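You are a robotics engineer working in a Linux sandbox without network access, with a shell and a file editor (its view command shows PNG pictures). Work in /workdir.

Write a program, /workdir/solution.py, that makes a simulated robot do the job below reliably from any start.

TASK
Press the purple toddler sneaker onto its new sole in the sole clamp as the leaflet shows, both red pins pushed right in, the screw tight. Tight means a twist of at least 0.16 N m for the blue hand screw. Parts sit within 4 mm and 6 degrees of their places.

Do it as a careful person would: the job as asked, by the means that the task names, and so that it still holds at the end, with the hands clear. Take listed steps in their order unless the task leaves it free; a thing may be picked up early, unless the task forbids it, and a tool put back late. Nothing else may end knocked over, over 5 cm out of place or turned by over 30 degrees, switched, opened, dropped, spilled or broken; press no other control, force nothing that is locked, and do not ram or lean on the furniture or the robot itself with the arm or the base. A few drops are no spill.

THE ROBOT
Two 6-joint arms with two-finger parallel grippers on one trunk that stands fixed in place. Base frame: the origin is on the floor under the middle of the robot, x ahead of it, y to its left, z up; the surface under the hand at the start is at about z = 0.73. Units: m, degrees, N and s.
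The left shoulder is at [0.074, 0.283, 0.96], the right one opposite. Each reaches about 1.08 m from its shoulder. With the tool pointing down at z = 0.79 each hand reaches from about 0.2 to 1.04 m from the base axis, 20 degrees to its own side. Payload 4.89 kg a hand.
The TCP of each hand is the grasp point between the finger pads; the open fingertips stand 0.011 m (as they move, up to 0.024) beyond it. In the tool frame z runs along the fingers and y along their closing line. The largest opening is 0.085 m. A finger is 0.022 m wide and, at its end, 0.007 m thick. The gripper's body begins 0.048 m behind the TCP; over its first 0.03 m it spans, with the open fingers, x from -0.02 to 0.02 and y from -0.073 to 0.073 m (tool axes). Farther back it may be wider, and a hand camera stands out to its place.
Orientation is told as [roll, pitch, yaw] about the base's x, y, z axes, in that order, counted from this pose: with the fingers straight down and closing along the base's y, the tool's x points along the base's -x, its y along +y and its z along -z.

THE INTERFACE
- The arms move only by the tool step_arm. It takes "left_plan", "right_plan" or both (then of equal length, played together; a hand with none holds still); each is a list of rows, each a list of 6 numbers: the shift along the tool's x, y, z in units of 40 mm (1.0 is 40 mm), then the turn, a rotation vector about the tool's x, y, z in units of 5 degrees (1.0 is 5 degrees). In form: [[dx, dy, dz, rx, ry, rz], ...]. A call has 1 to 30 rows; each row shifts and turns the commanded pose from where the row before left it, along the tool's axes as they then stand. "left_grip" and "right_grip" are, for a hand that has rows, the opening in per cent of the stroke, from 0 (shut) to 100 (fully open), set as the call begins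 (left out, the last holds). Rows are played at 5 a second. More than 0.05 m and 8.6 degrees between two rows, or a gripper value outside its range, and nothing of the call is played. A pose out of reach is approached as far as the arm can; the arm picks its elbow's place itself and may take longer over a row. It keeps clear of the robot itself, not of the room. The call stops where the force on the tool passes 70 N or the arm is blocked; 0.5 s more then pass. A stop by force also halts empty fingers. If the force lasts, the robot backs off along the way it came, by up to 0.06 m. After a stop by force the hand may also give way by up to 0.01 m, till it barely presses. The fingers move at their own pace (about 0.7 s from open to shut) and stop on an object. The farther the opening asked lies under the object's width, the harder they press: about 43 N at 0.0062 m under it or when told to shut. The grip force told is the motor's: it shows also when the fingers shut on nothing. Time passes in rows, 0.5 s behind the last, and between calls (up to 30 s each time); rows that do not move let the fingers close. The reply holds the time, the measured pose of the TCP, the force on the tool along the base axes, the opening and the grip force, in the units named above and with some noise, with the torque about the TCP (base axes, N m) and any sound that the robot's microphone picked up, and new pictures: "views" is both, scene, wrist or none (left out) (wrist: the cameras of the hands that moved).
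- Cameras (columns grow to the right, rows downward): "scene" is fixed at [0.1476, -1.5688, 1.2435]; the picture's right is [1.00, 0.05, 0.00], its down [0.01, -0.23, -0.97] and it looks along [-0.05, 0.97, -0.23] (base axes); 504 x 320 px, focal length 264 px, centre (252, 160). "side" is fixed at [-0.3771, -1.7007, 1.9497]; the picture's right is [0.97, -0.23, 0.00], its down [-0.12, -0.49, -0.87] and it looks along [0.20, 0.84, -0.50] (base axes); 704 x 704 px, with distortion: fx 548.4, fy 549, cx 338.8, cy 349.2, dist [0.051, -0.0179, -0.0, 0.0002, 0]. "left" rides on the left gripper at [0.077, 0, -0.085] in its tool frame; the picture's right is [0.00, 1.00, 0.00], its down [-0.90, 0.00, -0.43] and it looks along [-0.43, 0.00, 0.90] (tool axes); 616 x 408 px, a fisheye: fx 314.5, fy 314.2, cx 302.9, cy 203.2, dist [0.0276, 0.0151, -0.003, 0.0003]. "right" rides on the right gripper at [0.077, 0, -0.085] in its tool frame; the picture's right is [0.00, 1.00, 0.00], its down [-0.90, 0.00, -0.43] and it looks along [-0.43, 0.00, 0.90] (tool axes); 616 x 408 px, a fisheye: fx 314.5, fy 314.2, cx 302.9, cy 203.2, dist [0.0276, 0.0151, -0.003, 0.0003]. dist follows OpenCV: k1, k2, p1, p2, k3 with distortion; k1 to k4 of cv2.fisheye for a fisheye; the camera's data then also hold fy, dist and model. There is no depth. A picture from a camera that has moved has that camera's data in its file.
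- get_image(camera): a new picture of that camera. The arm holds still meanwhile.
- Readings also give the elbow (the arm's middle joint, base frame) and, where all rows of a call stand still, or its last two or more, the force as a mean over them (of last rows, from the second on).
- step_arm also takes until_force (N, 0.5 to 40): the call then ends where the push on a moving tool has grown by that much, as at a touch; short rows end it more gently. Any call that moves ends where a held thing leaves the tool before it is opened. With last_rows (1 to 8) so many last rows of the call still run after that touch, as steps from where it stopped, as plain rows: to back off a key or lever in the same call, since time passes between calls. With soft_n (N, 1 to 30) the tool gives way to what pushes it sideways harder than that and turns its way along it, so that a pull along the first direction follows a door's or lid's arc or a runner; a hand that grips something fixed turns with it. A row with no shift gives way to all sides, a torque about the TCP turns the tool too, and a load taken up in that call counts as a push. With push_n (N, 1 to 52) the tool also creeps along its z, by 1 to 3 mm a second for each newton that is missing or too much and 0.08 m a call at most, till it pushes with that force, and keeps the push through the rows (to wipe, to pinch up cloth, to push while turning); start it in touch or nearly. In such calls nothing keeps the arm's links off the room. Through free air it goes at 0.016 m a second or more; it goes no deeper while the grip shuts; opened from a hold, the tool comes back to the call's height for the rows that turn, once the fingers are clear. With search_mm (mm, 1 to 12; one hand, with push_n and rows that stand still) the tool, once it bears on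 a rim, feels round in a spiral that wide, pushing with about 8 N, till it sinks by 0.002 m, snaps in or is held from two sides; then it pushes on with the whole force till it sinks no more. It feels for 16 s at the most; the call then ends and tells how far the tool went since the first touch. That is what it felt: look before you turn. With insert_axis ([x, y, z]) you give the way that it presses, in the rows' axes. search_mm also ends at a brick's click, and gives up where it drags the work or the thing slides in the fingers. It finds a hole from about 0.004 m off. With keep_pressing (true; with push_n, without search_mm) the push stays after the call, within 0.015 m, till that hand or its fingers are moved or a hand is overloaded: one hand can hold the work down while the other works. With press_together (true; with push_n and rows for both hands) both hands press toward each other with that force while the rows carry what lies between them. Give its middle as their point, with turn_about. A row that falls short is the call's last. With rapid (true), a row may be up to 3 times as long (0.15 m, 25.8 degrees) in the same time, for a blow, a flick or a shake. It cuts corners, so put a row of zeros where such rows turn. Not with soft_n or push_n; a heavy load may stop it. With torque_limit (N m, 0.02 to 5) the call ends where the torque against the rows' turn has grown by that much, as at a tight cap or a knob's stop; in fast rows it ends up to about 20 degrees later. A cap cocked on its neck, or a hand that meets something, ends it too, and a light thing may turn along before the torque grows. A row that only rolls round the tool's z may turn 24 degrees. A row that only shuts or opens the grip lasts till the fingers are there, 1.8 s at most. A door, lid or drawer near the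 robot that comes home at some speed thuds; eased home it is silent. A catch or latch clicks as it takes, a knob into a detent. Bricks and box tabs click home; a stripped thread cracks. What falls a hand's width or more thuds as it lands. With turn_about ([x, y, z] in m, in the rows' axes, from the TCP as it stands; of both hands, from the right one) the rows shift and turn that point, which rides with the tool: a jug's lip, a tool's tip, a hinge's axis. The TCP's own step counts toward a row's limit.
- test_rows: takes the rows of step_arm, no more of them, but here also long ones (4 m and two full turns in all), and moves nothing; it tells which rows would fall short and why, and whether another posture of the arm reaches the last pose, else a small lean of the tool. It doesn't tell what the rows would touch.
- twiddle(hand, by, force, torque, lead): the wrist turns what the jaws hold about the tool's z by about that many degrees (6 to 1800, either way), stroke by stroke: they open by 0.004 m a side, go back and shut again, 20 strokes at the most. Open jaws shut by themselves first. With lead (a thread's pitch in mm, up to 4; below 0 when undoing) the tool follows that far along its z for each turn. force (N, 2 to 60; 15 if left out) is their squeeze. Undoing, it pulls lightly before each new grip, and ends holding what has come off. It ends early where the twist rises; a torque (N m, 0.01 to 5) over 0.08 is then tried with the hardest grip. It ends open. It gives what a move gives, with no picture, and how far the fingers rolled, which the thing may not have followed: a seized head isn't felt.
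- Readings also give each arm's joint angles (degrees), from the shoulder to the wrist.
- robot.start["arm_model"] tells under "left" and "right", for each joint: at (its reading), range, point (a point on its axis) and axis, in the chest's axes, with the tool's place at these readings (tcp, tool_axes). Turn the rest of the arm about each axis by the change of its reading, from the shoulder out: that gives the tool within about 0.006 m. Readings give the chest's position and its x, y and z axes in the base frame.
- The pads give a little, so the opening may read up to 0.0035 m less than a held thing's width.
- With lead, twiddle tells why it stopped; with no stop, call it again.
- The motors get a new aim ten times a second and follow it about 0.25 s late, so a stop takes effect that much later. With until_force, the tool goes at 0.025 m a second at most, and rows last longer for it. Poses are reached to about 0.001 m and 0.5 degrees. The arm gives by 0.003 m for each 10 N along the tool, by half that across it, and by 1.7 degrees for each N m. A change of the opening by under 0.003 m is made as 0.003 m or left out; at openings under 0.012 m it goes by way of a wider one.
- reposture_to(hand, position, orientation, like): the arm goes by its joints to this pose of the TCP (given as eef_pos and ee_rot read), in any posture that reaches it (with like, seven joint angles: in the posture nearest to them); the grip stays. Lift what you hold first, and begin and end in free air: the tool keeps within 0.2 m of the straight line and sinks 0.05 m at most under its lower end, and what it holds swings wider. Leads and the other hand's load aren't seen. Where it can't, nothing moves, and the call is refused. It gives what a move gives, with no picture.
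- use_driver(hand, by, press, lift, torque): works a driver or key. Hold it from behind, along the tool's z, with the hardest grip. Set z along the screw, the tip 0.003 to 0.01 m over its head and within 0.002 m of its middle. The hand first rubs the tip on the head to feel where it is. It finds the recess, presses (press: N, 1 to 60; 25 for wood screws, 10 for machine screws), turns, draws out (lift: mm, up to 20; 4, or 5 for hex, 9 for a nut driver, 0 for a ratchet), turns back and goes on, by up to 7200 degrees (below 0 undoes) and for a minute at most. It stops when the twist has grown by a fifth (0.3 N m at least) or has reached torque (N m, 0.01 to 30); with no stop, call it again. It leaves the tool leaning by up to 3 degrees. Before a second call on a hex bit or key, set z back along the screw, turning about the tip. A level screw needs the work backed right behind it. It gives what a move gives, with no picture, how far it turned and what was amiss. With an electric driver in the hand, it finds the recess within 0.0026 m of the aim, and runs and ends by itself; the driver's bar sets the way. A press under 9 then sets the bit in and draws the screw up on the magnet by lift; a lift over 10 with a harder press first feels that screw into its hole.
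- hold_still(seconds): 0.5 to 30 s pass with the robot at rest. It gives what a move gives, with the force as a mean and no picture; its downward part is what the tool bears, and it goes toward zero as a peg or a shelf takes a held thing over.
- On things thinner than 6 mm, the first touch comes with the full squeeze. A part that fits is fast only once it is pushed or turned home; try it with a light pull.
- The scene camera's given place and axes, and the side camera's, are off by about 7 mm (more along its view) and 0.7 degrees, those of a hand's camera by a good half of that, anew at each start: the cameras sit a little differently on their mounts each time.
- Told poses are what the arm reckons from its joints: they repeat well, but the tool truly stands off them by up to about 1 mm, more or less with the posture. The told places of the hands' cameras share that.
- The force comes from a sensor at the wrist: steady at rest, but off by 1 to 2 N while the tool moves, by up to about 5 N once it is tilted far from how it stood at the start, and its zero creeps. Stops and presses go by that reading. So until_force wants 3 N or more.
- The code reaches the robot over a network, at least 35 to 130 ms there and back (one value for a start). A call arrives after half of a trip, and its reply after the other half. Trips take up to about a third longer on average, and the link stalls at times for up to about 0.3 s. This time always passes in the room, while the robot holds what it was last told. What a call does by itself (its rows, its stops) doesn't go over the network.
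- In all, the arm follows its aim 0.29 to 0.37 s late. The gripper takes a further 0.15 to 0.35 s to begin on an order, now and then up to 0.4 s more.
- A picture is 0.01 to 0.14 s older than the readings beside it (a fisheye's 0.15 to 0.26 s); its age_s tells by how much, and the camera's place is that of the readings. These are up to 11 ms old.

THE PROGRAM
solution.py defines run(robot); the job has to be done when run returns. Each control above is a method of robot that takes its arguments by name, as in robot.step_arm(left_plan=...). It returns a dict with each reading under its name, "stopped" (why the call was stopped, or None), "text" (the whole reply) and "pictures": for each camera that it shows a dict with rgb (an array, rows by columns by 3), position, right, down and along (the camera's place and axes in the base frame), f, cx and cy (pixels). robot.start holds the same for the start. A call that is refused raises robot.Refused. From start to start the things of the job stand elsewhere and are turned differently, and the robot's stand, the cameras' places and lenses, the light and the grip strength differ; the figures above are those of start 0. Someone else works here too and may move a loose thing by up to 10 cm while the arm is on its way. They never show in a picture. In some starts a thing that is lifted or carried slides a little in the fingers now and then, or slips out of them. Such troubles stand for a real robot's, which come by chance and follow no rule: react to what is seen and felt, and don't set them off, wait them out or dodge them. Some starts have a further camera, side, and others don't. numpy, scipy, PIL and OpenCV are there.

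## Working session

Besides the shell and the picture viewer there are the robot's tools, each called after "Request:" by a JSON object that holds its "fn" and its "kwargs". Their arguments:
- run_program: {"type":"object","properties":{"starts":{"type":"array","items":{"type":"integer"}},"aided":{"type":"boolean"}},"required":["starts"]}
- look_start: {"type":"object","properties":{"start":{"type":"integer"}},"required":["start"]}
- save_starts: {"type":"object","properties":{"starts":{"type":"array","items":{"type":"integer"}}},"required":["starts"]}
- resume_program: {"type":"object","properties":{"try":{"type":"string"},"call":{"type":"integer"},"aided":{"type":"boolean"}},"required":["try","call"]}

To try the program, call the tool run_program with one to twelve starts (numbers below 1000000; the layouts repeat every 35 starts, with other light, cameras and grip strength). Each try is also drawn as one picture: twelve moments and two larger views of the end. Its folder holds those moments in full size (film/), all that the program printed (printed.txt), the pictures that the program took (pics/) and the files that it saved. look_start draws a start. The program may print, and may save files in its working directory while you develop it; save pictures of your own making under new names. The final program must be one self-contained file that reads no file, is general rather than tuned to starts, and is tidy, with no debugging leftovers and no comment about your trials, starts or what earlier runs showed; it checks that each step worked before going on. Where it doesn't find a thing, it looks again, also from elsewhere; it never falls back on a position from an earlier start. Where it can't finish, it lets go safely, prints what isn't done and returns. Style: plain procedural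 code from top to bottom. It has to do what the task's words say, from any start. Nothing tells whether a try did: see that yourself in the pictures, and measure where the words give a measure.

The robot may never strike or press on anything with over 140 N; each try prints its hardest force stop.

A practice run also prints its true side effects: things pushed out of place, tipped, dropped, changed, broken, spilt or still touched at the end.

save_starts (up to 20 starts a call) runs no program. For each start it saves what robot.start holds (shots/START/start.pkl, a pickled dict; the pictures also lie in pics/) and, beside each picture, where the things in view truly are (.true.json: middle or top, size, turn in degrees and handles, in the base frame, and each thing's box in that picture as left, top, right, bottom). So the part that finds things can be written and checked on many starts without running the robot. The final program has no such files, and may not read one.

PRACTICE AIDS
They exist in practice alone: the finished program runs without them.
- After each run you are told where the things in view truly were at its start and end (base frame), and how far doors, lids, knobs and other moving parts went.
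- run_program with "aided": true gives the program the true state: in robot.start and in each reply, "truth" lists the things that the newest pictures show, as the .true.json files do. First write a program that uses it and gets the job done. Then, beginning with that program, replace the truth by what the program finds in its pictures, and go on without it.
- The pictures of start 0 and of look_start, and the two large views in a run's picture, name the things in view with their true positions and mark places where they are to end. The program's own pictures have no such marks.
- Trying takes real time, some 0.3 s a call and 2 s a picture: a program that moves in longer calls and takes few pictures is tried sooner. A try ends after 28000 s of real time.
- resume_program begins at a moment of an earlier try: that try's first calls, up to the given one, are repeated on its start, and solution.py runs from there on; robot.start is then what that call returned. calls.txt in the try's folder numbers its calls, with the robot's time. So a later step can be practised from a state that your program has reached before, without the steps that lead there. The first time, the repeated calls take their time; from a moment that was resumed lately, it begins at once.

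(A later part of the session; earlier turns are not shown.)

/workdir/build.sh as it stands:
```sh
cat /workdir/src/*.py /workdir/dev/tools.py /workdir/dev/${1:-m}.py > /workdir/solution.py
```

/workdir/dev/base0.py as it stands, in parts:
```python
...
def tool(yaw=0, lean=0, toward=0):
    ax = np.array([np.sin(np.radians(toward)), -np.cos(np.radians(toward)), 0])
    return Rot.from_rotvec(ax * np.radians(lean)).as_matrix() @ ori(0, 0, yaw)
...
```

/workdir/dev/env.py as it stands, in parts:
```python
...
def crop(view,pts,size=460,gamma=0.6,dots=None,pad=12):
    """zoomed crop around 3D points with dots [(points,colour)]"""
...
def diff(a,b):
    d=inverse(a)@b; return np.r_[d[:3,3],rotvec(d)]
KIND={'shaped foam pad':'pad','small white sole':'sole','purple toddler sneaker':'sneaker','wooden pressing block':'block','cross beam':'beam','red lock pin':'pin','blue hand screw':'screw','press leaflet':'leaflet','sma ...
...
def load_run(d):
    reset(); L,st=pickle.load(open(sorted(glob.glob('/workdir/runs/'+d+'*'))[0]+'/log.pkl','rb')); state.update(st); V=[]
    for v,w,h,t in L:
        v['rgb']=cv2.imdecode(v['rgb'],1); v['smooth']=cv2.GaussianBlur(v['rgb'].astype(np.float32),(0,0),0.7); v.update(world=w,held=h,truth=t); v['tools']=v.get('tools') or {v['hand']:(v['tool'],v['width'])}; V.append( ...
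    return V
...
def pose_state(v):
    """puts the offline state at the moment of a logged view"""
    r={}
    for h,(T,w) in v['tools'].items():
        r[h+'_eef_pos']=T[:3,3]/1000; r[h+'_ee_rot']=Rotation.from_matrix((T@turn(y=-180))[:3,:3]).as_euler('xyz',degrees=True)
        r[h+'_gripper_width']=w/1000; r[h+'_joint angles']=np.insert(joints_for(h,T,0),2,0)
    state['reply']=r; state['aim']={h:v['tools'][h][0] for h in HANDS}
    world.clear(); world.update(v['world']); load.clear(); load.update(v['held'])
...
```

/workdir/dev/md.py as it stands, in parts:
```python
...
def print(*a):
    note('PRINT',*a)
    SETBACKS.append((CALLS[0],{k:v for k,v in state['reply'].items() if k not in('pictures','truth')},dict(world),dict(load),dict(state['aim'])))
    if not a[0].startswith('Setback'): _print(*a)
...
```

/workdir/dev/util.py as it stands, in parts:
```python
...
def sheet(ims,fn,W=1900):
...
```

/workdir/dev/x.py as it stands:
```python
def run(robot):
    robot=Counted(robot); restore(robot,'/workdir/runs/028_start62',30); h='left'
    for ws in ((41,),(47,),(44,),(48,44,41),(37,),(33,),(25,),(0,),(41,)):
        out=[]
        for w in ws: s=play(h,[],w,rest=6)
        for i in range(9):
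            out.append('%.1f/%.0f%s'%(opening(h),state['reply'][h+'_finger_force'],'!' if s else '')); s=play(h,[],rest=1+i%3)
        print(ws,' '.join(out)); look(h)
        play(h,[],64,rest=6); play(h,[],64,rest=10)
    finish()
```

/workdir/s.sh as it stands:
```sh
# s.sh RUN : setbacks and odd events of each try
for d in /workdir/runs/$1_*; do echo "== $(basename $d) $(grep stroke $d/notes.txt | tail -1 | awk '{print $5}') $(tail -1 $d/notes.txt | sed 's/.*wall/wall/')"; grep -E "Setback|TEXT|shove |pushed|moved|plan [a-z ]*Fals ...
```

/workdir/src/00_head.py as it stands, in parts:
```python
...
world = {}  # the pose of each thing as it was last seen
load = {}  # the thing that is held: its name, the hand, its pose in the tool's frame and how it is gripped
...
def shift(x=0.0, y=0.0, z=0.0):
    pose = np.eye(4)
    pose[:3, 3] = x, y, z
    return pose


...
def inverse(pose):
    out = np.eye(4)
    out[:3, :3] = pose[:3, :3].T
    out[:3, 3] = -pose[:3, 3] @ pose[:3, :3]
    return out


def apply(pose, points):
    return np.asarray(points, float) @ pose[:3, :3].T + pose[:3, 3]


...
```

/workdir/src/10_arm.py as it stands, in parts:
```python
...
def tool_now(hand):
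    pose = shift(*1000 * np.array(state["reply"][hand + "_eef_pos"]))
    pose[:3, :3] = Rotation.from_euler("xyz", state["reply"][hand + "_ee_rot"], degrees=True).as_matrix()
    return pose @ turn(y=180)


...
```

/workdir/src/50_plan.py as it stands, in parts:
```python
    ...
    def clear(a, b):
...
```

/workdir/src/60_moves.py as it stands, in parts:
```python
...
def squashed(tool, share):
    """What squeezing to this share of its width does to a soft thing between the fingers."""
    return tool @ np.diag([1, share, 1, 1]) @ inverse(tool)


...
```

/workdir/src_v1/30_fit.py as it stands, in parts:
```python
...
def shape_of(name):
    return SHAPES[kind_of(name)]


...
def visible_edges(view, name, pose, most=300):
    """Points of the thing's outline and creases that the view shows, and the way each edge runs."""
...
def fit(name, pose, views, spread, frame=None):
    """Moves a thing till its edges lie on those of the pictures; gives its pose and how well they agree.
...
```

Request:
{"fn": "resume_program", "kwargs": {"try": "028_start62", "call": 58}}

```text
start 62: the program ran to its end; ended at 347 s after 119 calls; force stops 0; side effects: none; picture: runs/029_start62/film.png
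truly, at the start (base frame, m): shaped foam pad middle [0.791, 0.347, 0.735], turned -147.0 degrees; small white sole middle [0.867, 0.208, 0.735], turned -4.0 degrees; purple toddler sneaker middle [0.809, -0.233, 0.758], turned -7.0 degrees; wooden pressing block middle [0.945, -0.377, 0.765], turned -138.0 degrees; cross beam middle [0.665, -0.314, 0.745], turned -90.0 degrees; red lock pin middle [0.68, 0.201, 0.739], turned 138.0 degrees; red lock pin middle [0.722, 0.009, 0.739], turned 2.0 degrees; blue hand screw middle [0.972, -0.272, 0.742], turned -22.0 degrees
truly, at the end (base frame, m): shaped foam pad middle [0.791, 0.348, 0.735], turned -148.0 degrees; small white sole middle [0.867, 0.208, 0.735], turned -4.0 degrees; purple toddler sneaker middle [0.809, -0.233, 0.758], turned -7.0 degrees; wooden pressing block middle [0.945, -0.377, 0.765], turned -138.0 degrees; cross beam middle [0.665, -0.314, 0.745], turned -90.0 degrees; red lock pin middle [0.68, 0.201, 0.739], turned 138.0 degrees; red lock pin middle [0.722, 0.009, 0.739], turned 2.0 degrees; blue hand screw middle [0.972, -0.272, 0.742], turned -22.0 degrees; small polishing brush middle [0.74, 0.465, 0.741], turned 0.0 degrees; blue kit box right side middle [0.793, 0.581, 0.731], turned to 0.0 degrees (shut 90.0, open 0.0); blue kit box right back ear middle [0.882, 0.581, 0.731], turned to 0.0 degrees (shut 90.0, open 0.0); blue kit box right front ear middle [0.702, 0.581, 0.731], turned to -0.0 degrees (shut 90.0, open 0.0); blue kit box right lid wing middle [0.969, 0.591, 0.731], turned to 0.0 degrees (shut 90.0, open 0.0); blue kit box middle [0.793, 0.7, 0.731], turned -90.0 degrees; blue kit box back wall middle [0.883, 0.7, 0.731], turned to -0.0 degrees (shut 90.0, open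 0.0); blue kit box front wall middle [0.704, 0.7, 0.731], turned to -0.0 degrees (shut 90.0, open 0.0)
truly, parts that move: blue kit box right front ear turns from 90 (shut) to 0 (open) degrees: -0 at the start, -0 to -0 on the way, -0 at the end; blue kit box inner wall turns from 90 (shut) to 0 (open) degrees: 0 at the start, 0 to 0 on the way, 0 at the end; blue kit box wall top turns from 90 (shut) to 0 (open) degrees: -0 at the start, -0 to -0 on the way, -0 at the end; blue kit box front wall turns from 90 (shut) to 0 (open) degrees: -0 at the start, -0 to -0 on the way, -0 at the end; blue kit box right side turns from 90 (shut) to 0 (open) degrees: 0 at the start, 0 to 0 on the way, 0 at the end; blue kit box right back ear turns from 90 (shut) to 0 (open) degrees: 0 at the start, 0 to 0 on the way, 0 at the end; blue kit box right lid wing turns from 90 (shut) to 0 (open) degrees: 0 at the start, 0 to 0 on the way, 0 at the end; blue kit box back wall turns from 90 (shut) to 0 (open) degrees: -0 at the start, -0 to -0 on the way, -0 at the end
(41,) 37.6/0 48.8/19! 42.8/14 49.6/11! 41.2/10 41.2/10 41.2/10 41.2/10 41.2/10
(47,) 45.6/5 45.6/4 45.6/4 45.6/5 45.6/4 45.6/5 45.6/5 45.6/5 45.6/5
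(44,) 45.6/6! 45.6/5 45.6/4 45.6/5 45.6/4 45.6/4 45.6/4 45.6/5 45.6/4
(48, 44, 41) 37.6/21 42.8/1 45.6/17 42.4/8 42.4/8 42.4/8 42.4/8 42.4/8 42.4/8
(37,) 39.6/14 39.6/14 39.6/14 39.6/14 39.6/14 39.6/13 39.6/14 39.6/14 39.6/14
(33,) 37.2/24 37.2/23 37.2/23 37.2/24 37.2/24 37.2/23 37.2/23 37.2/24 37.2/23
(25,) 35.2/38 35.2/38 35.2/38 35.2/38 35.2/38 35.2/38 35.2/38 35.2/38 35.2/38
(0,) 35.6/35 35.6/34 35.6/35 35.6/34 35.6/34 35.6/34 35.6/35 35.6/35 35.6/35
(41,) 43.2/8 43.2/7 43.2/8 43.2/7 43.2/7 43.2/7 43.2/7 43.2/7 43.2/7
```

```bash
cd /workdir && sed -i 's/for ws in .*:/for ws in ((34,),)*7+((0,),)*4:/; s/range(9)/range(5)/' dev/x.py && sh build.sh x; for s in 57 60 61; do sed 's/array//g; s/; the commanded.*//' runs/028_start$s/notes.txt | sed -n '/SNAP pad/,/shifted/p' | tail -n +4| cut -c1-110; done
```

```text
[c37 v15]   between 0.18 None [-0.05 -0.58  1.09]
[c38 v15]   shut 52 43.20 7.20 [-1.61  0.55  5.9 ]
[c39 v16]   load 0.35 0.83 [ 3.16 -0.92  1.27  0.03 -1.32  0.04] 43.20
[c46 v18]   load 0.42 0.83 [ 1.27  2.58 -3.62  1.02  1.3   0.37] 42.80
[c49 v20]   load 0.48 0.83 [ 0.06  0.21 -0.05  0.11 -0.05  0.03] 42.80
[c51 v20]   down True [-0.3  -0.79 16.55] [ 0.9 -1.1  1.2]
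[c53 v22]   load 0.51 0.83 [-1.38  0.2  -3.15  0.83  8.22  0.48] 42.80
[c53 v22]   seated [-0.69 -0.2  13.55  0.9   8.18  0.52]
[c56 v24]   load 0.49 0.83 [ 0.58  0.17 -0.12  0.44 -0.1   0.01] 42.80
[c56 v24] PRINT Setback: the pad has shifted too far in the fingers wall 547 cpu 70
[c37 v15]   between 0.42 None [-0.9  -0.66  0.19]
[c38 v15]   shut 52 42.80 7.70 [-1.24 -0.36  1.77]
[c39 v16]   load 0.47 0.80 [-0.08  0.14 -0.22 -0.21 -0.16  1.54] 42.80
[c46 v18]   load 0.47 0.80 [ 0.42  0.13 -1.38  0.87  0.03  0.09] 42.80
[c49 v20]   load 0.44 0.80 [ 0.42  0.18  0.31  0.15  0.06 -0.02] 42.80
[c51 v20]   down True [-0.55 -0.43 14.58] [ 0.  -1.7  0.8]
[c53 v22]   load 0.43 0.80 [-1.43  0.1  -1.72  1.86  8.23 -0.93] 42.80
[c53 v22]   seated [-0.97 -0.71 13.13  1.79  8.31 -1.12]
[c56 v24]   load 0.43 0.80 [ 0.02  0.16 -0.27  0.29 -0.04 -0.02] 42.80
[c56 v24] PRINT Setback: the pad has shifted too far in the fingers wall 550 cpu 70
[c37 v15]   between 0.42 None [-0.09 -0.26  0.12]
[c38 v15]   shut 52 43.50 9.40 [-1.22 -0.21  3.27]
[c39 v16]   load 0.45 0.82 [-0.    0.03  0.03 -0.17 -0.01  1.45] 43.50
[c45 v18]   load 0.54 0.82 [ 0.49  0.62 -2.03  1.05  1.39 -0.07] 43.50
[c48 v20]   load 0.54 0.82 [ 0.08 -0.09 -0.28  0.21 -0.04 -0.11] 43.50
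[c50 v20]   down True [-0.69  0.06 13.99] [ 0.7 -1.3 -1. ]
[c52 v22]   load 0.52 0.82 [-0.08  0.39 -0.49  1.38  5.04 -0.56] 43.50
[c52 v22]   seated [-0.17 -0.61 13.29  1.21  5.06 -0.61]
[c55 v24]   load 0.53 0.82 [-0.37 -0.33 -0.15 -0.3   0.28 -0.  ] 43.50
[c55 v24] PRINT Setback: the pad has shifted too far in the fingers wall 470 cpu 67
```

Request:
{"fn": "resume_program", "kwargs": {"try": "028_start62", "call": 58}}

```text
start 62: the program ran to its end; ended at 328 s after 99 calls; force stops 1, the hardest at 70 N; side effects: none; picture: runs/030_start62/film.png
truly, at the start (base frame, m): shaped foam pad middle [0.791, 0.347, 0.735], turned -147.0 degrees; small white sole middle [0.867, 0.208, 0.735], turned -4.0 degrees; purple toddler sneaker middle [0.809, -0.233, 0.758], turned -7.0 degrees; wooden pressing block middle [0.945, -0.377, 0.765], turned -138.0 degrees; cross beam middle [0.665, -0.314, 0.745], turned -90.0 degrees; red lock pin middle [0.68, 0.201, 0.739], turned 138.0 degrees; red lock pin middle [0.722, 0.009, 0.739], turned 2.0 degrees; blue hand screw middle [0.972, -0.272, 0.742], turned -22.0 degrees
truly, at the end (base frame, m): shaped foam pad middle [0.788, 0.352, 0.735], turned -143.0 degrees; small white sole middle [0.867, 0.208, 0.735], turned -4.0 degrees; purple toddler sneaker middle [0.809, -0.233, 0.758], turned -7.0 degrees; wooden pressing block middle [0.945, -0.377, 0.765], turned -138.0 degrees; cross beam middle [0.665, -0.314, 0.745], turned -90.0 degrees; red lock pin middle [0.68, 0.201, 0.739], turned 138.0 degrees; red lock pin middle [0.722, 0.009, 0.739], turned 2.0 degrees; blue hand screw middle [0.972, -0.272, 0.742], turned -22.0 degrees; small polishing brush middle [0.74, 0.465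, 0.741], turned 0.0 degrees; blue kit box right side middle [0.793, 0.581, 0.731], turned to 0.0 degrees (shut 90.0, open 0.0); blue kit box right back ear middle [0.882, 0.581, 0.731], turned to 0.0 degrees (shut 90.0, open 0.0); blue kit box right front ear middle [0.702, 0.581, 0.731], turned to -0.0 degrees (shut 90.0, open 0.0); blue kit box right lid wing middle [0.969, 0.591, 0.731], turned to 0.0 degrees (shut 90.0, open 0.0); blue kit box middle [0.793, 0.7, 0.731], turned -90.0 degrees; blue kit box back wall middle [0.883, 0.7, 0.731], turned to -0.0 degrees (shut 90.0, open 0.0); blue kit box front wall middle [0.704, 0.7, 0.731], turned to -0.0 degrees (shut 90.0, open 0.0)
truly, parts that move: blue kit box right side turns from 90 (shut) to 0 (open) degrees: 0 at the start, 0 to 0 on the way, 0 at the end; blue kit box right back ear turns from 90 (shut) to 0 (open) degrees: 0 at the start, 0 to 0 on the way, 0 at the end; blue kit box right front ear turns from 90 (shut) to 0 (open) degrees: -0 at the start, -0 to -0 on the way, -0 at the end; blue kit box right lid wing turns from 90 (shut) to 0 (open) degrees: 0 at the start, 0 to 0 on the way, 0 at the end; blue kit box back wall turns from 90 (shut) to 0 (open) degrees: -0 at the start, -0 to -0 on the way, -0 at the end; blue kit box front wall turns from 90 (shut) to 0 (open) degrees: -0 at the start, -0 to -0 on the way, -0 at the end
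(34,) 37.6/20 37.6/20 37.6/20 37.6/20 37.6/20
(34,) 37.6/21 37.6/20 37.6/20 37.6/20 37.6/21
(34,) 37.6/20 37.6/19 37.6/20 37.6/20 37.6/19
(34,) 37.6/19 37.6/19 37.6/19 37.6/19 37.6/19
(34,) 37.6/20 37.6/19 37.2/19 37.2/19 37.2/19
(34,) 37.2/19 37.2/19 37.2/20 37.2/19 37.2/19
(34,) 37.2/20 37.2/20 37.2/20 37.2/20 37.2/20
(0,) 14.4/1! 0.0/32 0.0/31 0.0/32 0.0/31
(0,) 0.0/34 0.0/34 0.0/35 0.0/35 0.0/35
(0,) 0.0/35 0.0/34 0.0/34 0.0/35 0.0/35
(0,) 0.0/35 0.0/35 0.0/34 0.0/34 0.0/34
```

```bash
cd /workdir && for d in runs/02[3-8]*; do awk '/SNAP pad/{f=1} /SNAP sole/{f=0} f&&/  down/{printf "%s ", $0; exit}' $d/notes.txt | sed 's/.*down//; s/\] \[.*//' | awk -v d=${d:5} '{printf "%s:%s ", d, $NF}'; done; echo; cat dev/zoom.py; python dev/zoom.py 028_start60 19 20 21 22
```

```text
024_start20:17.85 024_start21:-0.15 025_start22:-0.39 025_start25:-0.23 025_start26:1.83 025_start27:0.89 025_start30:-0.3 026_start17:-0.21 026_start2:0.19 026_start32:-0.08 026_start34:0.24 026_start38:0.47 026_start39:-0.41 026_start42:0.01 026_start43:-0.19 026_start44:0.25 026_start45:-0.23 026_start46:0.43 026_start47:0.09 027_start48:0.58 027_start49:0.41 027_start50:0.22 027_start51:-0.41 027_start53:-0.38 027_start55:-0.01 027_start56:-0.13 028_start2:0.59 028_start57:16.55 028_start58:-1.18 028_start59:0.36 028_start60:14.58 028_start61:13.99 028_start62:0.15 028_start63:0.13 028_start64:0.3 028_start65:-0.44 028_start66:0.36 028_start67:0.18 
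exec(open('/workdir/dev/env.py').read())
V=load_run(sys.argv[1]); name=sys.argv[2]; ims=[]
for i in map(int,sys.argv[3:]):
    v=V[i]; W=V[min(i+2,len(V)-1)]['world'] if 0 else v['world']; world.clear(); world.update(W)
    P=apply(W[name],shape_of(name)['cloud'])
    dots=[(visible_edges(v,n,W[n],1500)[0],(0,255,0) if n==name else (255,255,0)) for n in (name,'clamp')]
    im=crop(v,P,500,dots=dots,pad=35)
    if im is not None: cv2.putText(im,str(i),(3,14),0,0.5,(0,0,255)); ims.append(im)
sheet(ims,'/workdir/v/a.png',1520)Traceback (most recent call last):
  File "/workdir/dev/zoom.py", line 5, in <module>
    P=apply(W[name],shape_of(name)['cloud'])
            ~^^^^^^
KeyError: '19'
```

```bash
cd /workdir && python dev/zoom.py 028_start60 pad 19 20 21 22 && cp v/a.png v/b.png && python dev/zoom.py 028_start61 pad 21 22 && python -c "
import cv2,numpy as np
a,b=cv2.imread('v/b.png'),cv2.imread('v/a.png'); w=max(a.shape[1],b.shape[1]); p=lambda x:np.pad(x,((0,0),(0,w-x.shape[1]),(0,0))); cv2.imwrite('v/a.png',np.vstack([p(a),p(b)]))"; grep -h 'plan pad' runs/028_*/notes.txt | cut -c1-100 | head -30
```

```text
[c30 v13] plan pad True False 2.11 12.00 [-0.   -0.17 -0.98] [-0.01 -0.17 -0.98]
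[c30 v13] plan pad True False 2.11 12.00 [-0.07 -0.16 -0.98] [-0.01 -0.17 -0.98]
[c76 v27] plan pad True False 2.12 12.00 [-0.01 -0.17 -0.98] [ 0.01  0.17 -0.98]
[c30 v13] plan pad True False 4.54 12.00 [ 0.17  0.04 -0.98] [-0.01 -0.17 -0.98]
[c52 v19] plan pad True False 6.59 12.00 [-0. -0. -1.] [ 0.  0. -1.]
[c30 v13] plan pad True False 1.45 12.00 [ 0. -0. -1.] [ 0.  0. -1.]
[c30 v13] plan pad True False 3.09 12.00 [ 0.17 -0.01 -0.98] [-0.01 -0.17 -0.98]
[c75 v27] plan pad True False 2.12 12.00 [-0.01 -0.17 -0.98] [ 0.01  0.17 -0.98]
[c30 v13] plan pad True False 2.11 12.00 [-0.16 -0.06 -0.98] [-0.01 -0.17 -0.98]
[c73 v27] plan pad True False 2.12 12.00 [ 0.01  0.17 -0.98] [ 0.01  0.17 -0.98]
[c30 v13] plan pad True False 2.11 12.00 [-0.15 -0.09 -0.98] [-0.01 -0.17 -0.98]
[c51 v19] plan pad True False 4.63 12.00 [ 0.  0. -1.] [ 0.  0. -1.]
[c72 v25] plan pad True False 7.13 12.00 [ 0.  0. -1.] [ 0.  0. -1.]
[c92 v31] plan pad True False 10.27 12.00 [-0.13 -0.11 -0.98] [-0.01 -0.17 -0.98]
[c112 v37] plan pad True False 8.28 12.00 [ 0.  0. -1.] [ 0.  0. -1.]
[c30 v13] plan pad True False 2.11 12.00 [-0.17 -0.01 -0.98] [-0.01 -0.17 -0.98]
[c30 v13] plan pad True False 2.11 12.00 [ 0.16 -0.08 -0.98] [-0.01 -0.17 -0.98]
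[c30 v13] plan pad True False 2.18 12.00 [ 0. -0. -1.] [ 0.  0. -1.]
[c30 v13] plan pad True False 2.11 12.00 [-0.17  0.03 -0.98] [-0.01 -0.17 -0.98]
[c30 v13] plan pad True False 2.11 12.00 [-0.17 -0.   -0.98] [-0.01 -0.17 -0.98]
```

View /workdir/v/a.png

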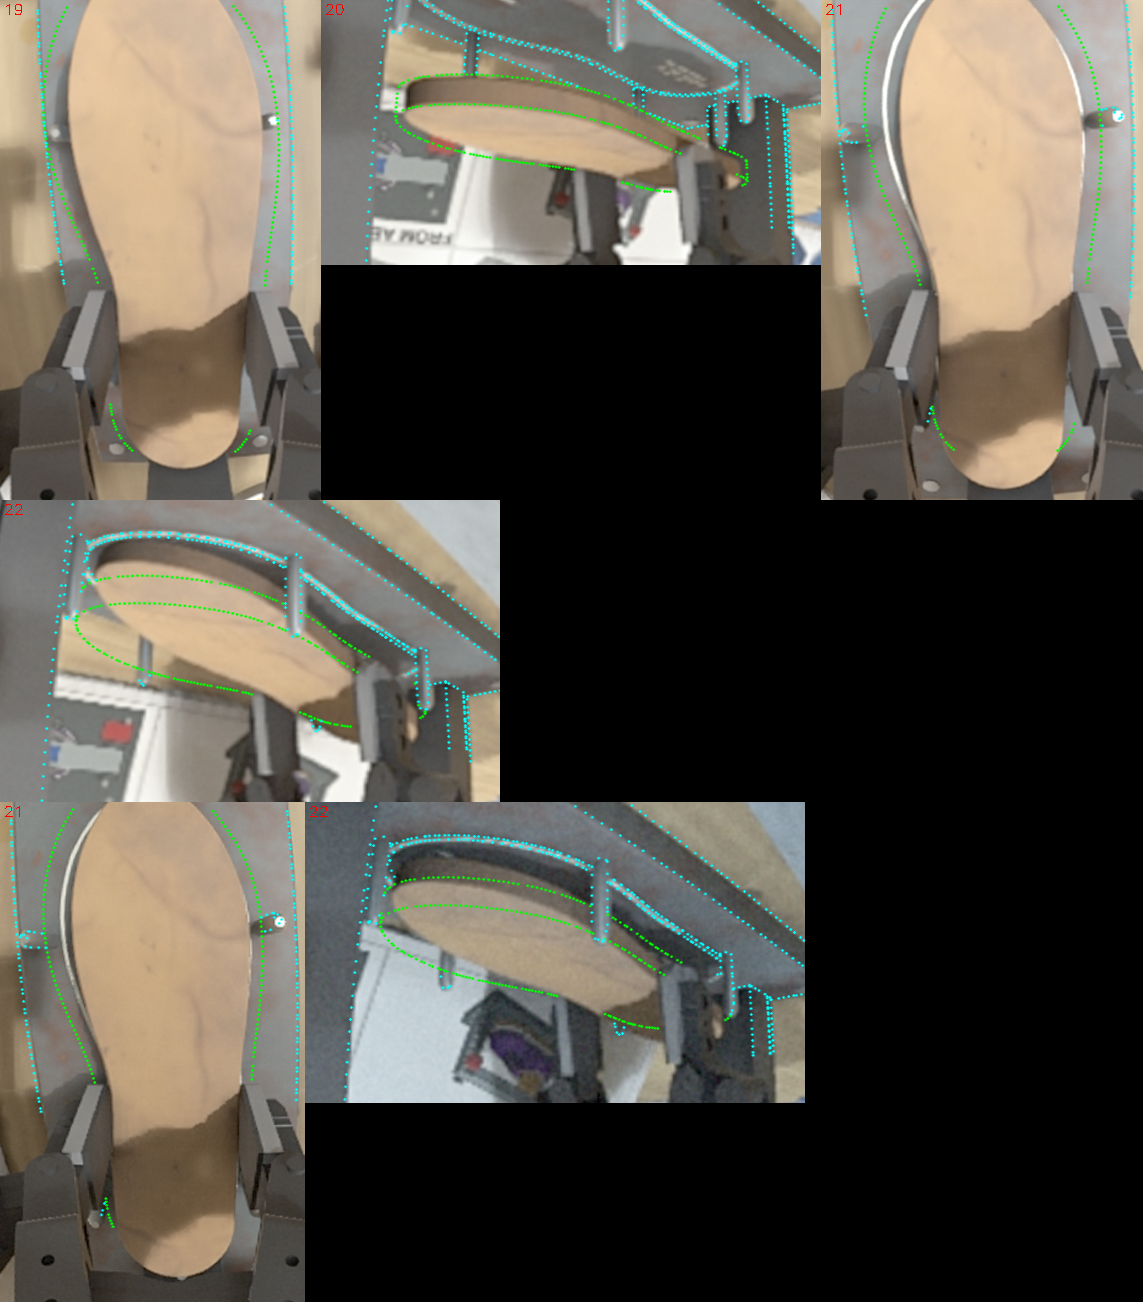

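```bash
cd /workdir && cat > /tmp/a.py <<'E'
exec(open('/workdir/dev/env.py').read())
V0=load_run('028_start62'); base=V0[21]
V=load_run('029_start62')
P=base['world']['pad']; ims=[]
for v in [base]+[V[i] for i in (1,0,5,6)]:
    world.clear(); world.update(base['world'])
    im=crop(v,apply(P,shape_of('pad')['cloud']),640,dots=[(visible_edges(v,'pad',P,900)[0],(0,255,0))],pad=15,gamma=0.9); cv2.putText(im,'%.1f'%v['tools']['left'][1],(3,14),0,0.5,(0,0,255)); ims.append(im)
sheet(ims,'/workdir/v/a.png',1900)
for run,idx in (('028_start60',(19,20)),('028_start61',(19,20)),('028_start57',(19,20)),('028_start67',(19,20)),('028_start63',(19,20))):
    V=load_run(run); v=V[idx[1]+1]; pose_state(V[idx[1]]); load.update(v['held']); tool=tool_now(load['hand']); P=tool@load['pose']; vs=[V[i] for i in idx]
    print(run,[(s,round(float(fit('pad',squashed(tool,load['share'])@P@np.diag([s,1,z,1]),vs,(1.5,1,1.5,1,1,1))[1]),3)) for s,z in ((0.98,1),(1,1),(1.01,1),(1.02,1),(1.04,1),(1,1.1),(1,1.2))], diff(world['clamp']@shift(z=16),P), load['pose'][:3,3])
E
python /tmp/a.py
```

```text
028_start60 [(0.98, 0.457), (1, 0.507), (1.01, 0.513), (1.02, 0.508), (1.04, 0.479), (1, 0.467), (1, 0.477)] [ 0.12  0.09 42.21  0.41 -0.05 -0.2 ] [21.98 -2.93 29.15]
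028_start61 [(0.98, 0.567), (1, 0.586), (1.01, 0.591), (1.02, 0.581), (1.04, 0.543), (1, 0.51), (1, 0.506)] [-0.17 -0.38 41.71  0.23  0.2   0.04] [21.62 -3.02 29.99]
028_start57 [(0.98, 0.571), (1, 0.595), (1.01, 0.597), (1.02, 0.59), (1.04, 0.553), (1, 0.555), (1, 0.55)] [-0.01 -0.09 42.79  0.07 -0.04  0.03] [25.52 -4.46 30.75]
028_start67 [(0.98, 0.469), (1, 0.49), (1.01, 0.495), (1.02, 0.494), (1.04, 0.468), (1, 0.45), (1, 0.421)] [-0.42 -0.47 42.14  0.14 -0.11  0.04] [22.3  -2.65 29.51]
028_start63 [(0.98, 0.477), (1, 0.512), (1.01, 0.537), (1.02, 0.54), (1.04, 0.505), (1, 0.472), (1, 0.474)] [ 0.32 -0.79 42.17  0.17 -0.06 -0.03] [21.71 -2.42 29.11]
```

View /workdir/v/a.png

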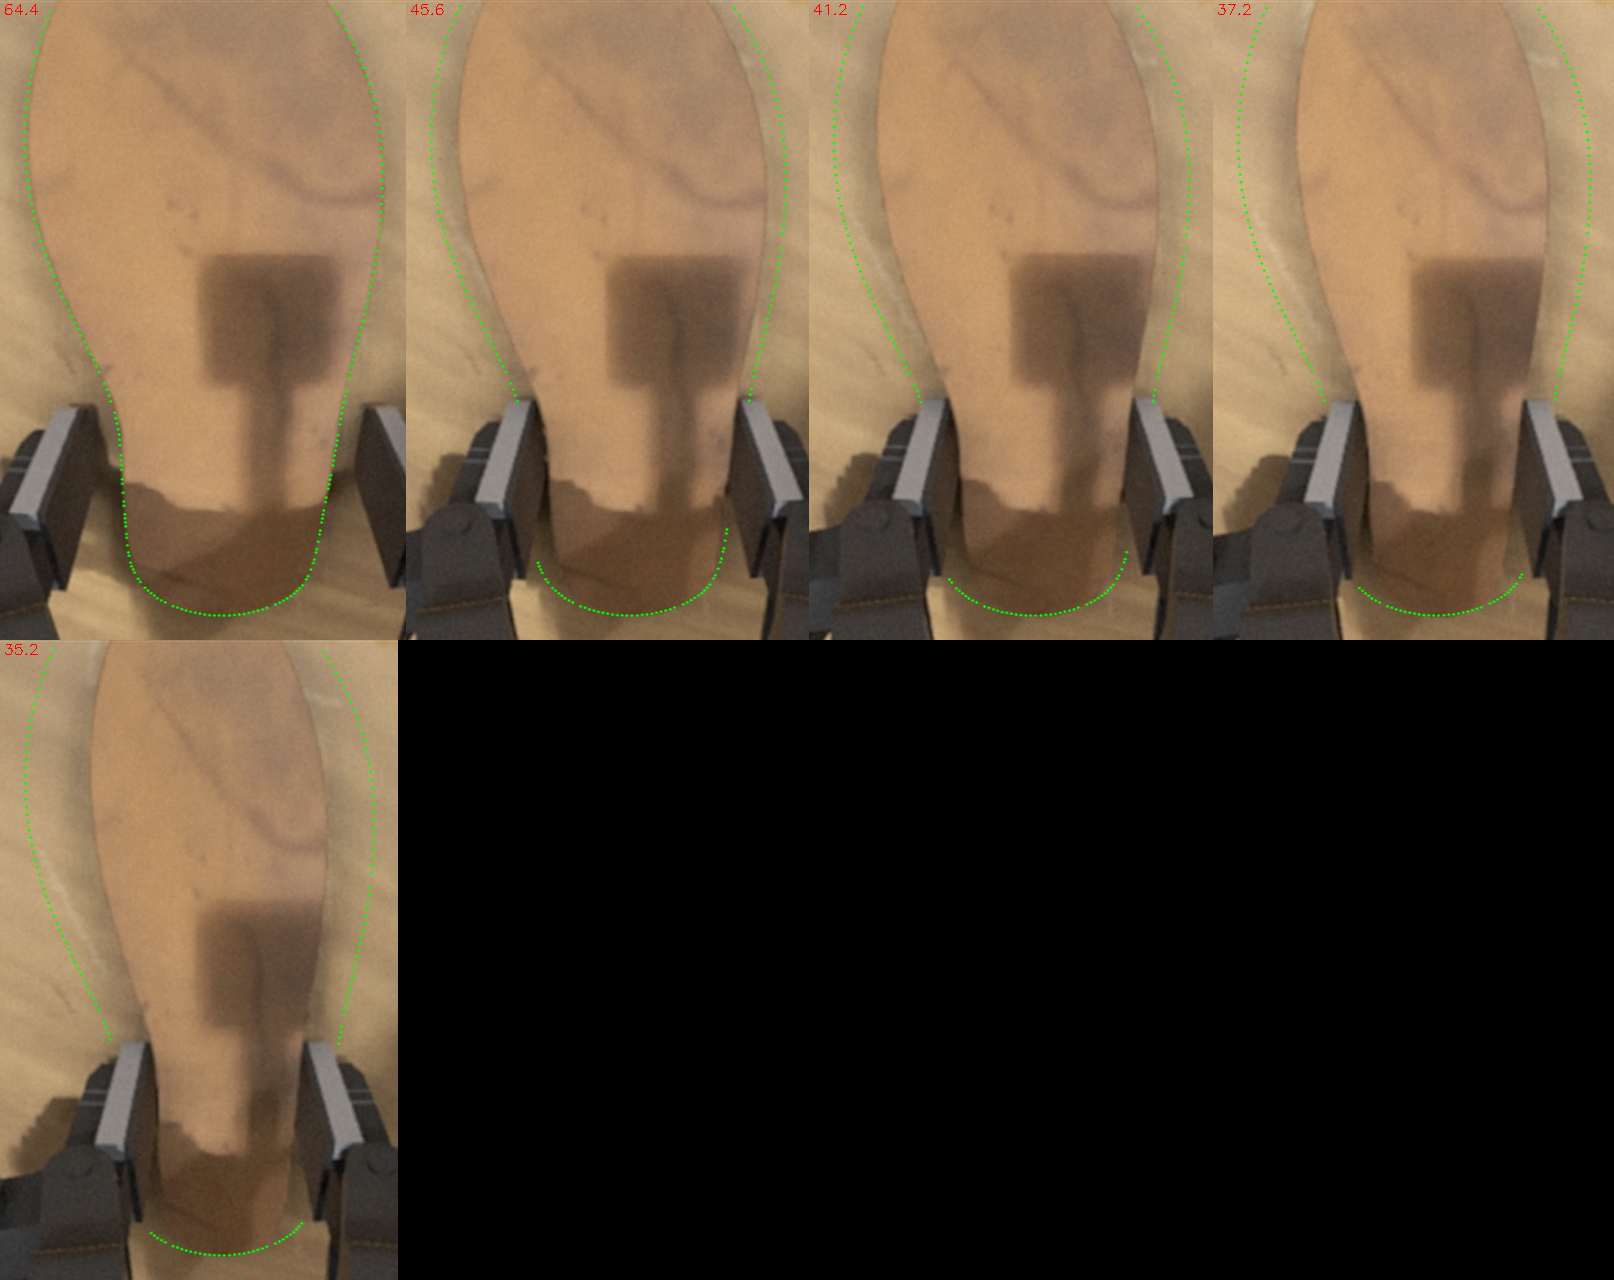

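```bash
cd /workdir && cat > /tmp/a.py <<'E'
exec(open('/workdir/dev/env.py').read())
import re,collections
R=collections.defaultdict(list)
for d in sorted(glob.glob('/workdir/runs/02[3-7]*')):
    try: L,st=pickle.load(open(d+'/log.pkl','rb'))
    except: continue
    for l in open(d+'/notes.txt'):
        m=re.match(r'\[c\d+ v(\d+)\]   down',l)
        if m:
            i=int(m.group(1)); v,w,h,t=L[i]; name=h['name']; t=(t or [])+(L[i-1][3] or [])
            c=[np.array(x['centre'])*1000 for x in t if KIND.get(x['name'])==name]
            if c:
                y0=round((w['clamp'][1,3]+20)/50)*50-20; T=v['tools'][h['hand']][0]
                R[name,h['hand'],int(np.sign(T[1,0]))].append((c[0][0]-860,c[0][1]-y0,w['clamp'][0,3]-860,w['clamp'][1,3]-y0))
for k in sorted(R): a=np.array(R[k]); print(k,len(a),a.mean(0),a.std(0))
E
python /tmp/a.py
```

```text
('beam', 'left', 1) 3 [-0.67  0.   -0.48  0.03] [0.47 0.   0.32 0.05]
('beam', 'right', -1) 8 [ 0.38 -0.38 -0.1  -0.23] [0.48 0.48 0.38 0.51]
('beam', 'right', 1) 12 [-0.25 -0.25 -0.17 -0.05] [0.72 0.43 0.59 0.58]
('block', 'left', -1) 2 [ 0.   40.5  -0.24 -0.85] [0.  0.5 0.  0. ]
('block', 'left', 1) 8 [-0.62 41.12 -0.07 -0.43] [0.48 0.6  0.29 0.09]
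('block', 'right', -1) 15 [ 0.27 39.87 -0.06 -0.05] [0.44 0.5  0.55 0.58]
('block', 'right', 1) 6 [-0.17 40.17  0.01 -0.17] [0.37 0.37 0.39 0.24]
('pad', 'left', -1) 23 [ 0.52  0.87 -0.06 -0.19] [0.77 0.54 0.51 0.47]
('pad', 'right', -1) 3 [ 0.67  0.   -0.13  0.02] [0.47 0.   0.36 0.59]
('pad', 'right', 1) 1 [0.   0.   0.53 0.23] [0. 0. 0. 0.]
('screw', 'right', -1) 8 [ 0.   41.12 -0.11  0.13] [1.   0.93 0.56 0.58]
('screw', 'right', 1) 8 [ 0.5  40.62  0.02 -0.24] [0.5  0.86 0.46 0.47]
('sneaker', 'left', -1) 4 [ 2.75 -1.   -0.01 -0.02] [1.64 0.71 0.63 0.47]
('sneaker', 'right', -1) 23 [ 2.13 -1.13  0.18 -0.4 ] [2.25 1.33 0.28 0.26]
('sneaker', 'right', 1) 13 [ 0.38 -0.23 -0.13 -0.13] [0.49 0.58 0.51 0.57]
('sole', 'left', -1) 25 [ 0.64  0.04 -0.09 -0.11] [0.56 0.66 0.51 0.58]
('sole', 'left', 1) 1 [ 0.    0.   -0.71  0.06] [0. 0. 0. 0.]
('sole', 'right', -1) 4 [ 1.    0.    0.05 -0.3 ] [0.   0.   0.43 0.33]
```

```bash
cd /workdir && cat > /tmp/a.py <<'E'
exec(open('/workdir/dev/env.py').read())
import re,collections
for d in sorted(glob.glob('/workdir/runs/02[5-8]*')):
    try: L,st=pickle.load(open(d+'/log.pkl','rb'))
    except: continue
    N=open(d+'/notes.txt').read().split('\n')
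    for k,l in enumerate(N):
        m=re.match(r'\[c\d+ v(\d+)\]   down',l)
        if m:
            i=int(m.group(1)); v,w,h,t=L[i]; name=h['name']
            if name!='sneaker': continue
            def tr(i):
                c=[(round(x['centre'][0]*1000-860),round(x['yaw']+90)) for x in (L[i][3] or [])+(L[i-1][3] or []) if KIND.get(x['name'])==name]; return c[0] if c else None
            T=v['tools'][h['hand']][0]
            a=[x for x in N[k:k+5] if 'after' in x]
            print(d[14:],h['hand'][0],int(np.sign(T[1,0])),h['width'],'%.2f'%h['share'],'tool',apply(inverse(w['clamp']),apply(T,(0,0,15)))[:2].round(1),'true',tr(i),tr(i+2),tr(min(i+4,len(L)-1)),'down',l.split('True')[-1].split(']')[0][-18:], a and a[0].split('after')[1][5:19])
E
python /tmp/a.py
```

```text
025_start25 r -1 56 0.91 tool [-26.6  -0.6] true (0, -1) (1, -1) (1, -1) down [ 0.59 -0.05  0.91  [-0.66  0.55 
025_start26 r 1 56 0.89 tool [-39.8  -0.1] true (0, -1) (0, -1) (0, -1) down  [0.45 0.12 0.66  [ 0.56 -0.49 
025_start27 l -1 54 0.85 tool [-20.4   0.5] true (3, 0) (3, 0) (3, 0) down [-0.06  0.42 -0.34  [1.46 2.74 0.
025_start28 l -1 56 0.90 tool [-20.8  -1. ] true (4, 0) (2, -1) (1, -1) down  [0.03 0.3  3.08  [-0.69  0.55 
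025_start30 r -1 56 0.91 tool [-26.9   3.4] true (2, -1) (4, 0) (3, 0) down [-0.58 -0.1   2.05  [-0.07  2.24 
026_start17 l -1 56 0.82 tool [-21.7   2.2] true (4, 2) (3, 1) (2, 1) down [-0.08  0.61  0.85  [-1.85  2.69 
026_start2 r 1 56 0.91 tool [-28.8   1. ] true (1, -1) (1, -1) (1, -1) down [ 0.38 -0.07  0.64  [-0.08  1.07 
026_start32 r 1 56 0.91 tool [-26.    1.2] true (0, -1) (0, -1) (1, -1) down [ 0.26 -0.42 -0.13  [ 0.13  0.16 
026_start34 l -1 56 0.89 tool [-22.9   0.5] true (0, -1) (1, 0) (0, -1) down  [0.49 0.02 1.27  [-0.03  0.84 
026_start38 r -1 56 0.88 tool [-31.5   0.1] true (0, -1) (-1, -1) (0, -1) down [-0.02 -0.01  0.29  [-0.71 -1.   
026_start39 r -1 56 0.88 tool [-41.6   1.1] true (1, -1) (1, -1) (1, -1) down [ 0.32 -0.13  1.16  [-0.89  0.75 
026_start42 r -1 56 0.94 tool [-28.6  -0. ] true (-1, -2) (0, -1) (0, -1) down [ 0.23 -0.52  0.68  [-0.6  -0.65 
026_start43 r 1 56 0.91 tool [-29.6   0.8] true (0, -1) (0, -1) (0, -1) down  [0.3  0.09 0.32  [-0.6   0.13 
026_start44 r -1 56 0.91 tool [-28.    0.8] true (1, -1) (1, -1) (1, -1) down [ 0.14 -0.21 -1.15  [-0.28 -0.01 
026_start45 r 1 56 0.90 tool [-28.8   0.3] true (0, -1) (0, -1) (0, -1) down  [0.39 0.27 0.31  [-0.41 -0.24 
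026_start46 r 1 56 0.91 tool [-30.    0.9] true (0, -1) (0, -1) (0, -1) down [-0.11  0.16  0.51  [-0.53  0.02 
026_start47 r 1 56 0.93 tool [-26.2  -0.8] true (0, -1) (-1, -1) (0, -1) down [ 0.01 -0.1   0.12  [-0.63 -1.02 
027_start48 r -1 56 0.86 tool [-16.9   1.1] true (3, -1) (3, -1) (4, -2) down [-0.73  0.32  5.18 []
027_start48 r -1 56 0.86 tool [-17.2   2.3] true (4, -2) (4, -2) (4, -2) down  [0.61 0.34 9.12 []
027_start48 r -1 56 0.86 tool [-16.6   2.5] true (4, -2) (5, -3) (6, -3) down [-0.26 -0.48  9.07 []
027_start48 r -1 56 0.86 tool [-18.    3.7] true (6, -3) (3, -3) (4, -3) down  [0.12 0.33 9.94 []
027_start48 r -1 56 0.86 tool [-16.5   2.1] true (4, -3) (6, -2) (5, -3) down  [0.17 0.29 7.9  []
027_start48 r -1 56 0.85 tool [-17.4   1.8] true (2, -2) (3, -2) (3, -2) down  [0.35 0.02 7.94 []
027_start48 r -1 56 0.85 tool [-17.5   2.3] true (3, -2) (3, -2) (3, -2) down [-0.24 -0.48  9.44 []
027_start48 r -1 56 0.85 tool [-17.1   2. ] true (3, -2) (3, -2) (3, -2) down [-0.23  0.22  9.07 []
027_start48 r -1 56 0.85 tool [-19.2   2.8] true (3, -2) (3, -3) (3, -2) down  [0.11 0.23 9.52 []
027_start48 r -1 56 0.85 tool [-16.9   2.6] true (3, -2) (4, -3) (4, -3) down [ 0.19 -0.08  9.1  []
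027_start48 r -1 56 0.85 tool [-17.8   3.1] true (4, -3) (3, -2) (2, -3) down [-0.    0.35  9.49 []
027_start48 r -1 56 0.85 tool [-20.1   1.6] true (2, -3) (6, -3) (6, -3) down [-0.54  0.33  9.01 []
027_start48 r -1 56 0.85 tool [-18.8   5.4] true (6, -3) (2, -3) (-139, 88) down  [1.5  0.95 7.69 []
027_start48 r 1 56 0.87 tool [-18.4  -2. ] true (1, -1) (1, -1) (1, -1) down [ 0.01 -0.03  0.09  [ 0.22  1.18 
027_start49 r 1 56 0.84 tool [-22.1  -1.9] true (0, 1) (0, 1) (0, 1) down [-0.01 -0.15 -0.09  [-0.45 -0.25 
027_start50 r 1 56 0.90 tool [-23.6  -0.1] true (1, 0) (1, -1) (1, -1) down [ 0.47 -0.03  0.95  [-0.33  0.31 
027_start51 r -1 54 0.86 tool [-22.2  -3.1] true (-2, -1) (-2, -2) (-2, -2) down [ 0.4  -0.08 -0.41 []
027_start51 r -1 54 0.86 tool [-22.2  -3.5] true (-2, -2) (-2, -2) (-1, -1) down [ 0.55 -0.24 -1.8   [-0.85 -1.7  
027_start53 r -1 56 0.88 tool [-19.9  -2.9] true (-1, -2) (1, -1) (0, -1) down  [0.11 0.67 0.54  [-0.52 -0.23 
027_start55 r 1 56 0.90 tool [-18.8   0.9] true (1, 0) (0, -1) (1, -1) down [ 0.44 -0.18  0.2   [-0.12  0.26 
027_start56 r 1 56 0.88 tool [-23.9   1.2] true (1, 0) (2, -1) (0, -1) down [ 1.63 -0.11  2.98  [ 0.05  0.25 
028_start2 l -1 56 0.89 tool [-16.8  -0.5] true None None None down [-0.98 -0.3   1.39  [ 0.21 -0.09 
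028_start57 r 1 56 0.91 tool [-18.9   1.3] true None None None down [-0.44 -0.26 -0.25  [ 0.32  0.32 
028_start58 r 1 56 0.89 tool [-36.4   2. ] true None None None down  [0.38 0.55 0.45  [-0.81  0.21 
028_start59 r 1 56 0.92 tool [-22.6   1.6] true None None None down [-0.41  0.11  0.67  [-0.76 -0.51 
028_start60 r 1 56 0.91 tool [-19.9   0.4] true None None None down [ 0.38 -0.06  0.75  [-0.43  0.23 
028_start61 r -1 56 0.87 tool [-19.2  -0.3] true None None None down  [1.34 0.05 0.38  [-0.    1.15 
028_start62 r 1 56 0.88 tool [-20.2   0.4] true None None None down [-0.06 -0.68  0.08  [ 0.22 -0.04 
028_start63 r -1 54 0.83 tool [-18.    1.9] true None None None down [ 0.15 -0.53 -0.01  [ 1.37  2.27 
028_start64 r 1 54 0.86 tool [-17.8  -0.8] true None None None down  [0.17 0.08 2.5   [-1.54 -0.94 
028_start65 r 1 56 0.84 tool [-18.3  -0.6] true None None None down [-0.3  -0.12  3.09 []
028_start65 r 1 56 0.84 tool [-19.2  -1.1] true None None None down [ 0.33 -0.12 -0.26  [-0.53  2.55 
028_start66 l -1 56 0.91 tool [-16.4  -1.9] true None None None down [-0.   -0.23  5.47 []
028_start66 l -1 56 0.91 tool [-15.2  -2.2] true None None None down [-0.98  0.5   0.82  [-0.73 -0.91 
028_start67 r 1 56 0.89 tool [-19.4   1.4] true None None None down  [0.38 0.04 0.22  [-0.17 -0.15 
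```

```bash
cd /workdir && cat > dev/downs.py <<'E'
exec(open('/workdir/dev/env.py').read())
import re
def downs(run,name):
    V=load_run(run); out=[]
    for l in open(glob.glob('/workdir/runs/'+run+'*')[0]+'/notes.txt'):
        m=re.match(r'\[c\d+ v(\d+)\]   down',l)
        if m and V[int(m.group(1))]['held']['name']==name: out.append(int(m.group(1)))
    return V,out
E
cat > /tmp/a.py <<'E'
exec(open('/workdir/dev/downs.py').read())
ims=[]
for run in ('027_start48','025_start27','028_start63'):
    V,I=downs(run,'sneaker'); i=I[0]
    pose_state(V[i]); load.update(V[i+1]['held']); tool=tool_now(load['hand']); P=squashed(tool,load['share'])@tool@load['pose']
    print(run,diff(world['clamp'],tool),[x for x in V[i]['truth'] or [] if 'sneaker' in x['name']])
    for v in V[i-1:i+1]:
        seen,a=fit('clamp',world['clamp'],[v],(1.2,1.2,1.2,.15,.15,.2)); print(a,diff(world['clamp'],seen))
        if a>0.3: v['told']=world['clamp']@inverse(seen)@v['told']
        world['sneaker']=P
        ims.append(crop(v,apply(P,shape_of('sneaker')['cloud']),560,dots=[(visible_edges(v,'sneaker',P,900)[0],(0,255,0))],pad=15,gamma=0.7))
sheet(ims,'/workdir/v/a.png',1700)
E
python /tmp/a.py
```

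```text
027_start48 [ -16.84    1.04   87.21 -179.65    3.98    0.62] [{'name': 'purple toddler sneaker', 'centre': [0.863, -0.071, 0.816], 'size': [0.176, 0.064, 0.057], 'yaw': -91.0, 'tilt': 0, 'foot_top_z': [0.787, 0.844]}]
0.5123420473380929 [ 0.15 -0.22 -0.18 -0.01 -0.02 -0.01]
0.3694525517888618 [-0.23  0.07  0.29  0.   -0.01 -0.01]
025_start27 [-23.03   0.58  98.64 179.21  -3.43  15.52] [{'name': 'purple toddler sneaker', 'centre': [0.863, -0.022, 0.817], 'size': [0.176, 0.064, 0.057], 'yaw': -90.0, 'tilt': 0, 'foot_top_z': [0.788, 0.845]}]
0.515024737178314 [-0.02 -0.21 -0.59 -0.    0.01 -0.03]
0.5285582467910993 [-1.37 -0.72 -0.04  0.03  0.02 -0.01]
028_start63 [ -15.48    1.8    99.89 -179.25    3.05   15.37] []
0.45861371259435807 [-0.16  0.29  0.03 -0.01  0.04 -0.01]
0.46807532711801964 [ 0.14  0.24 -0.26  0.   -0.   -0.02]
```

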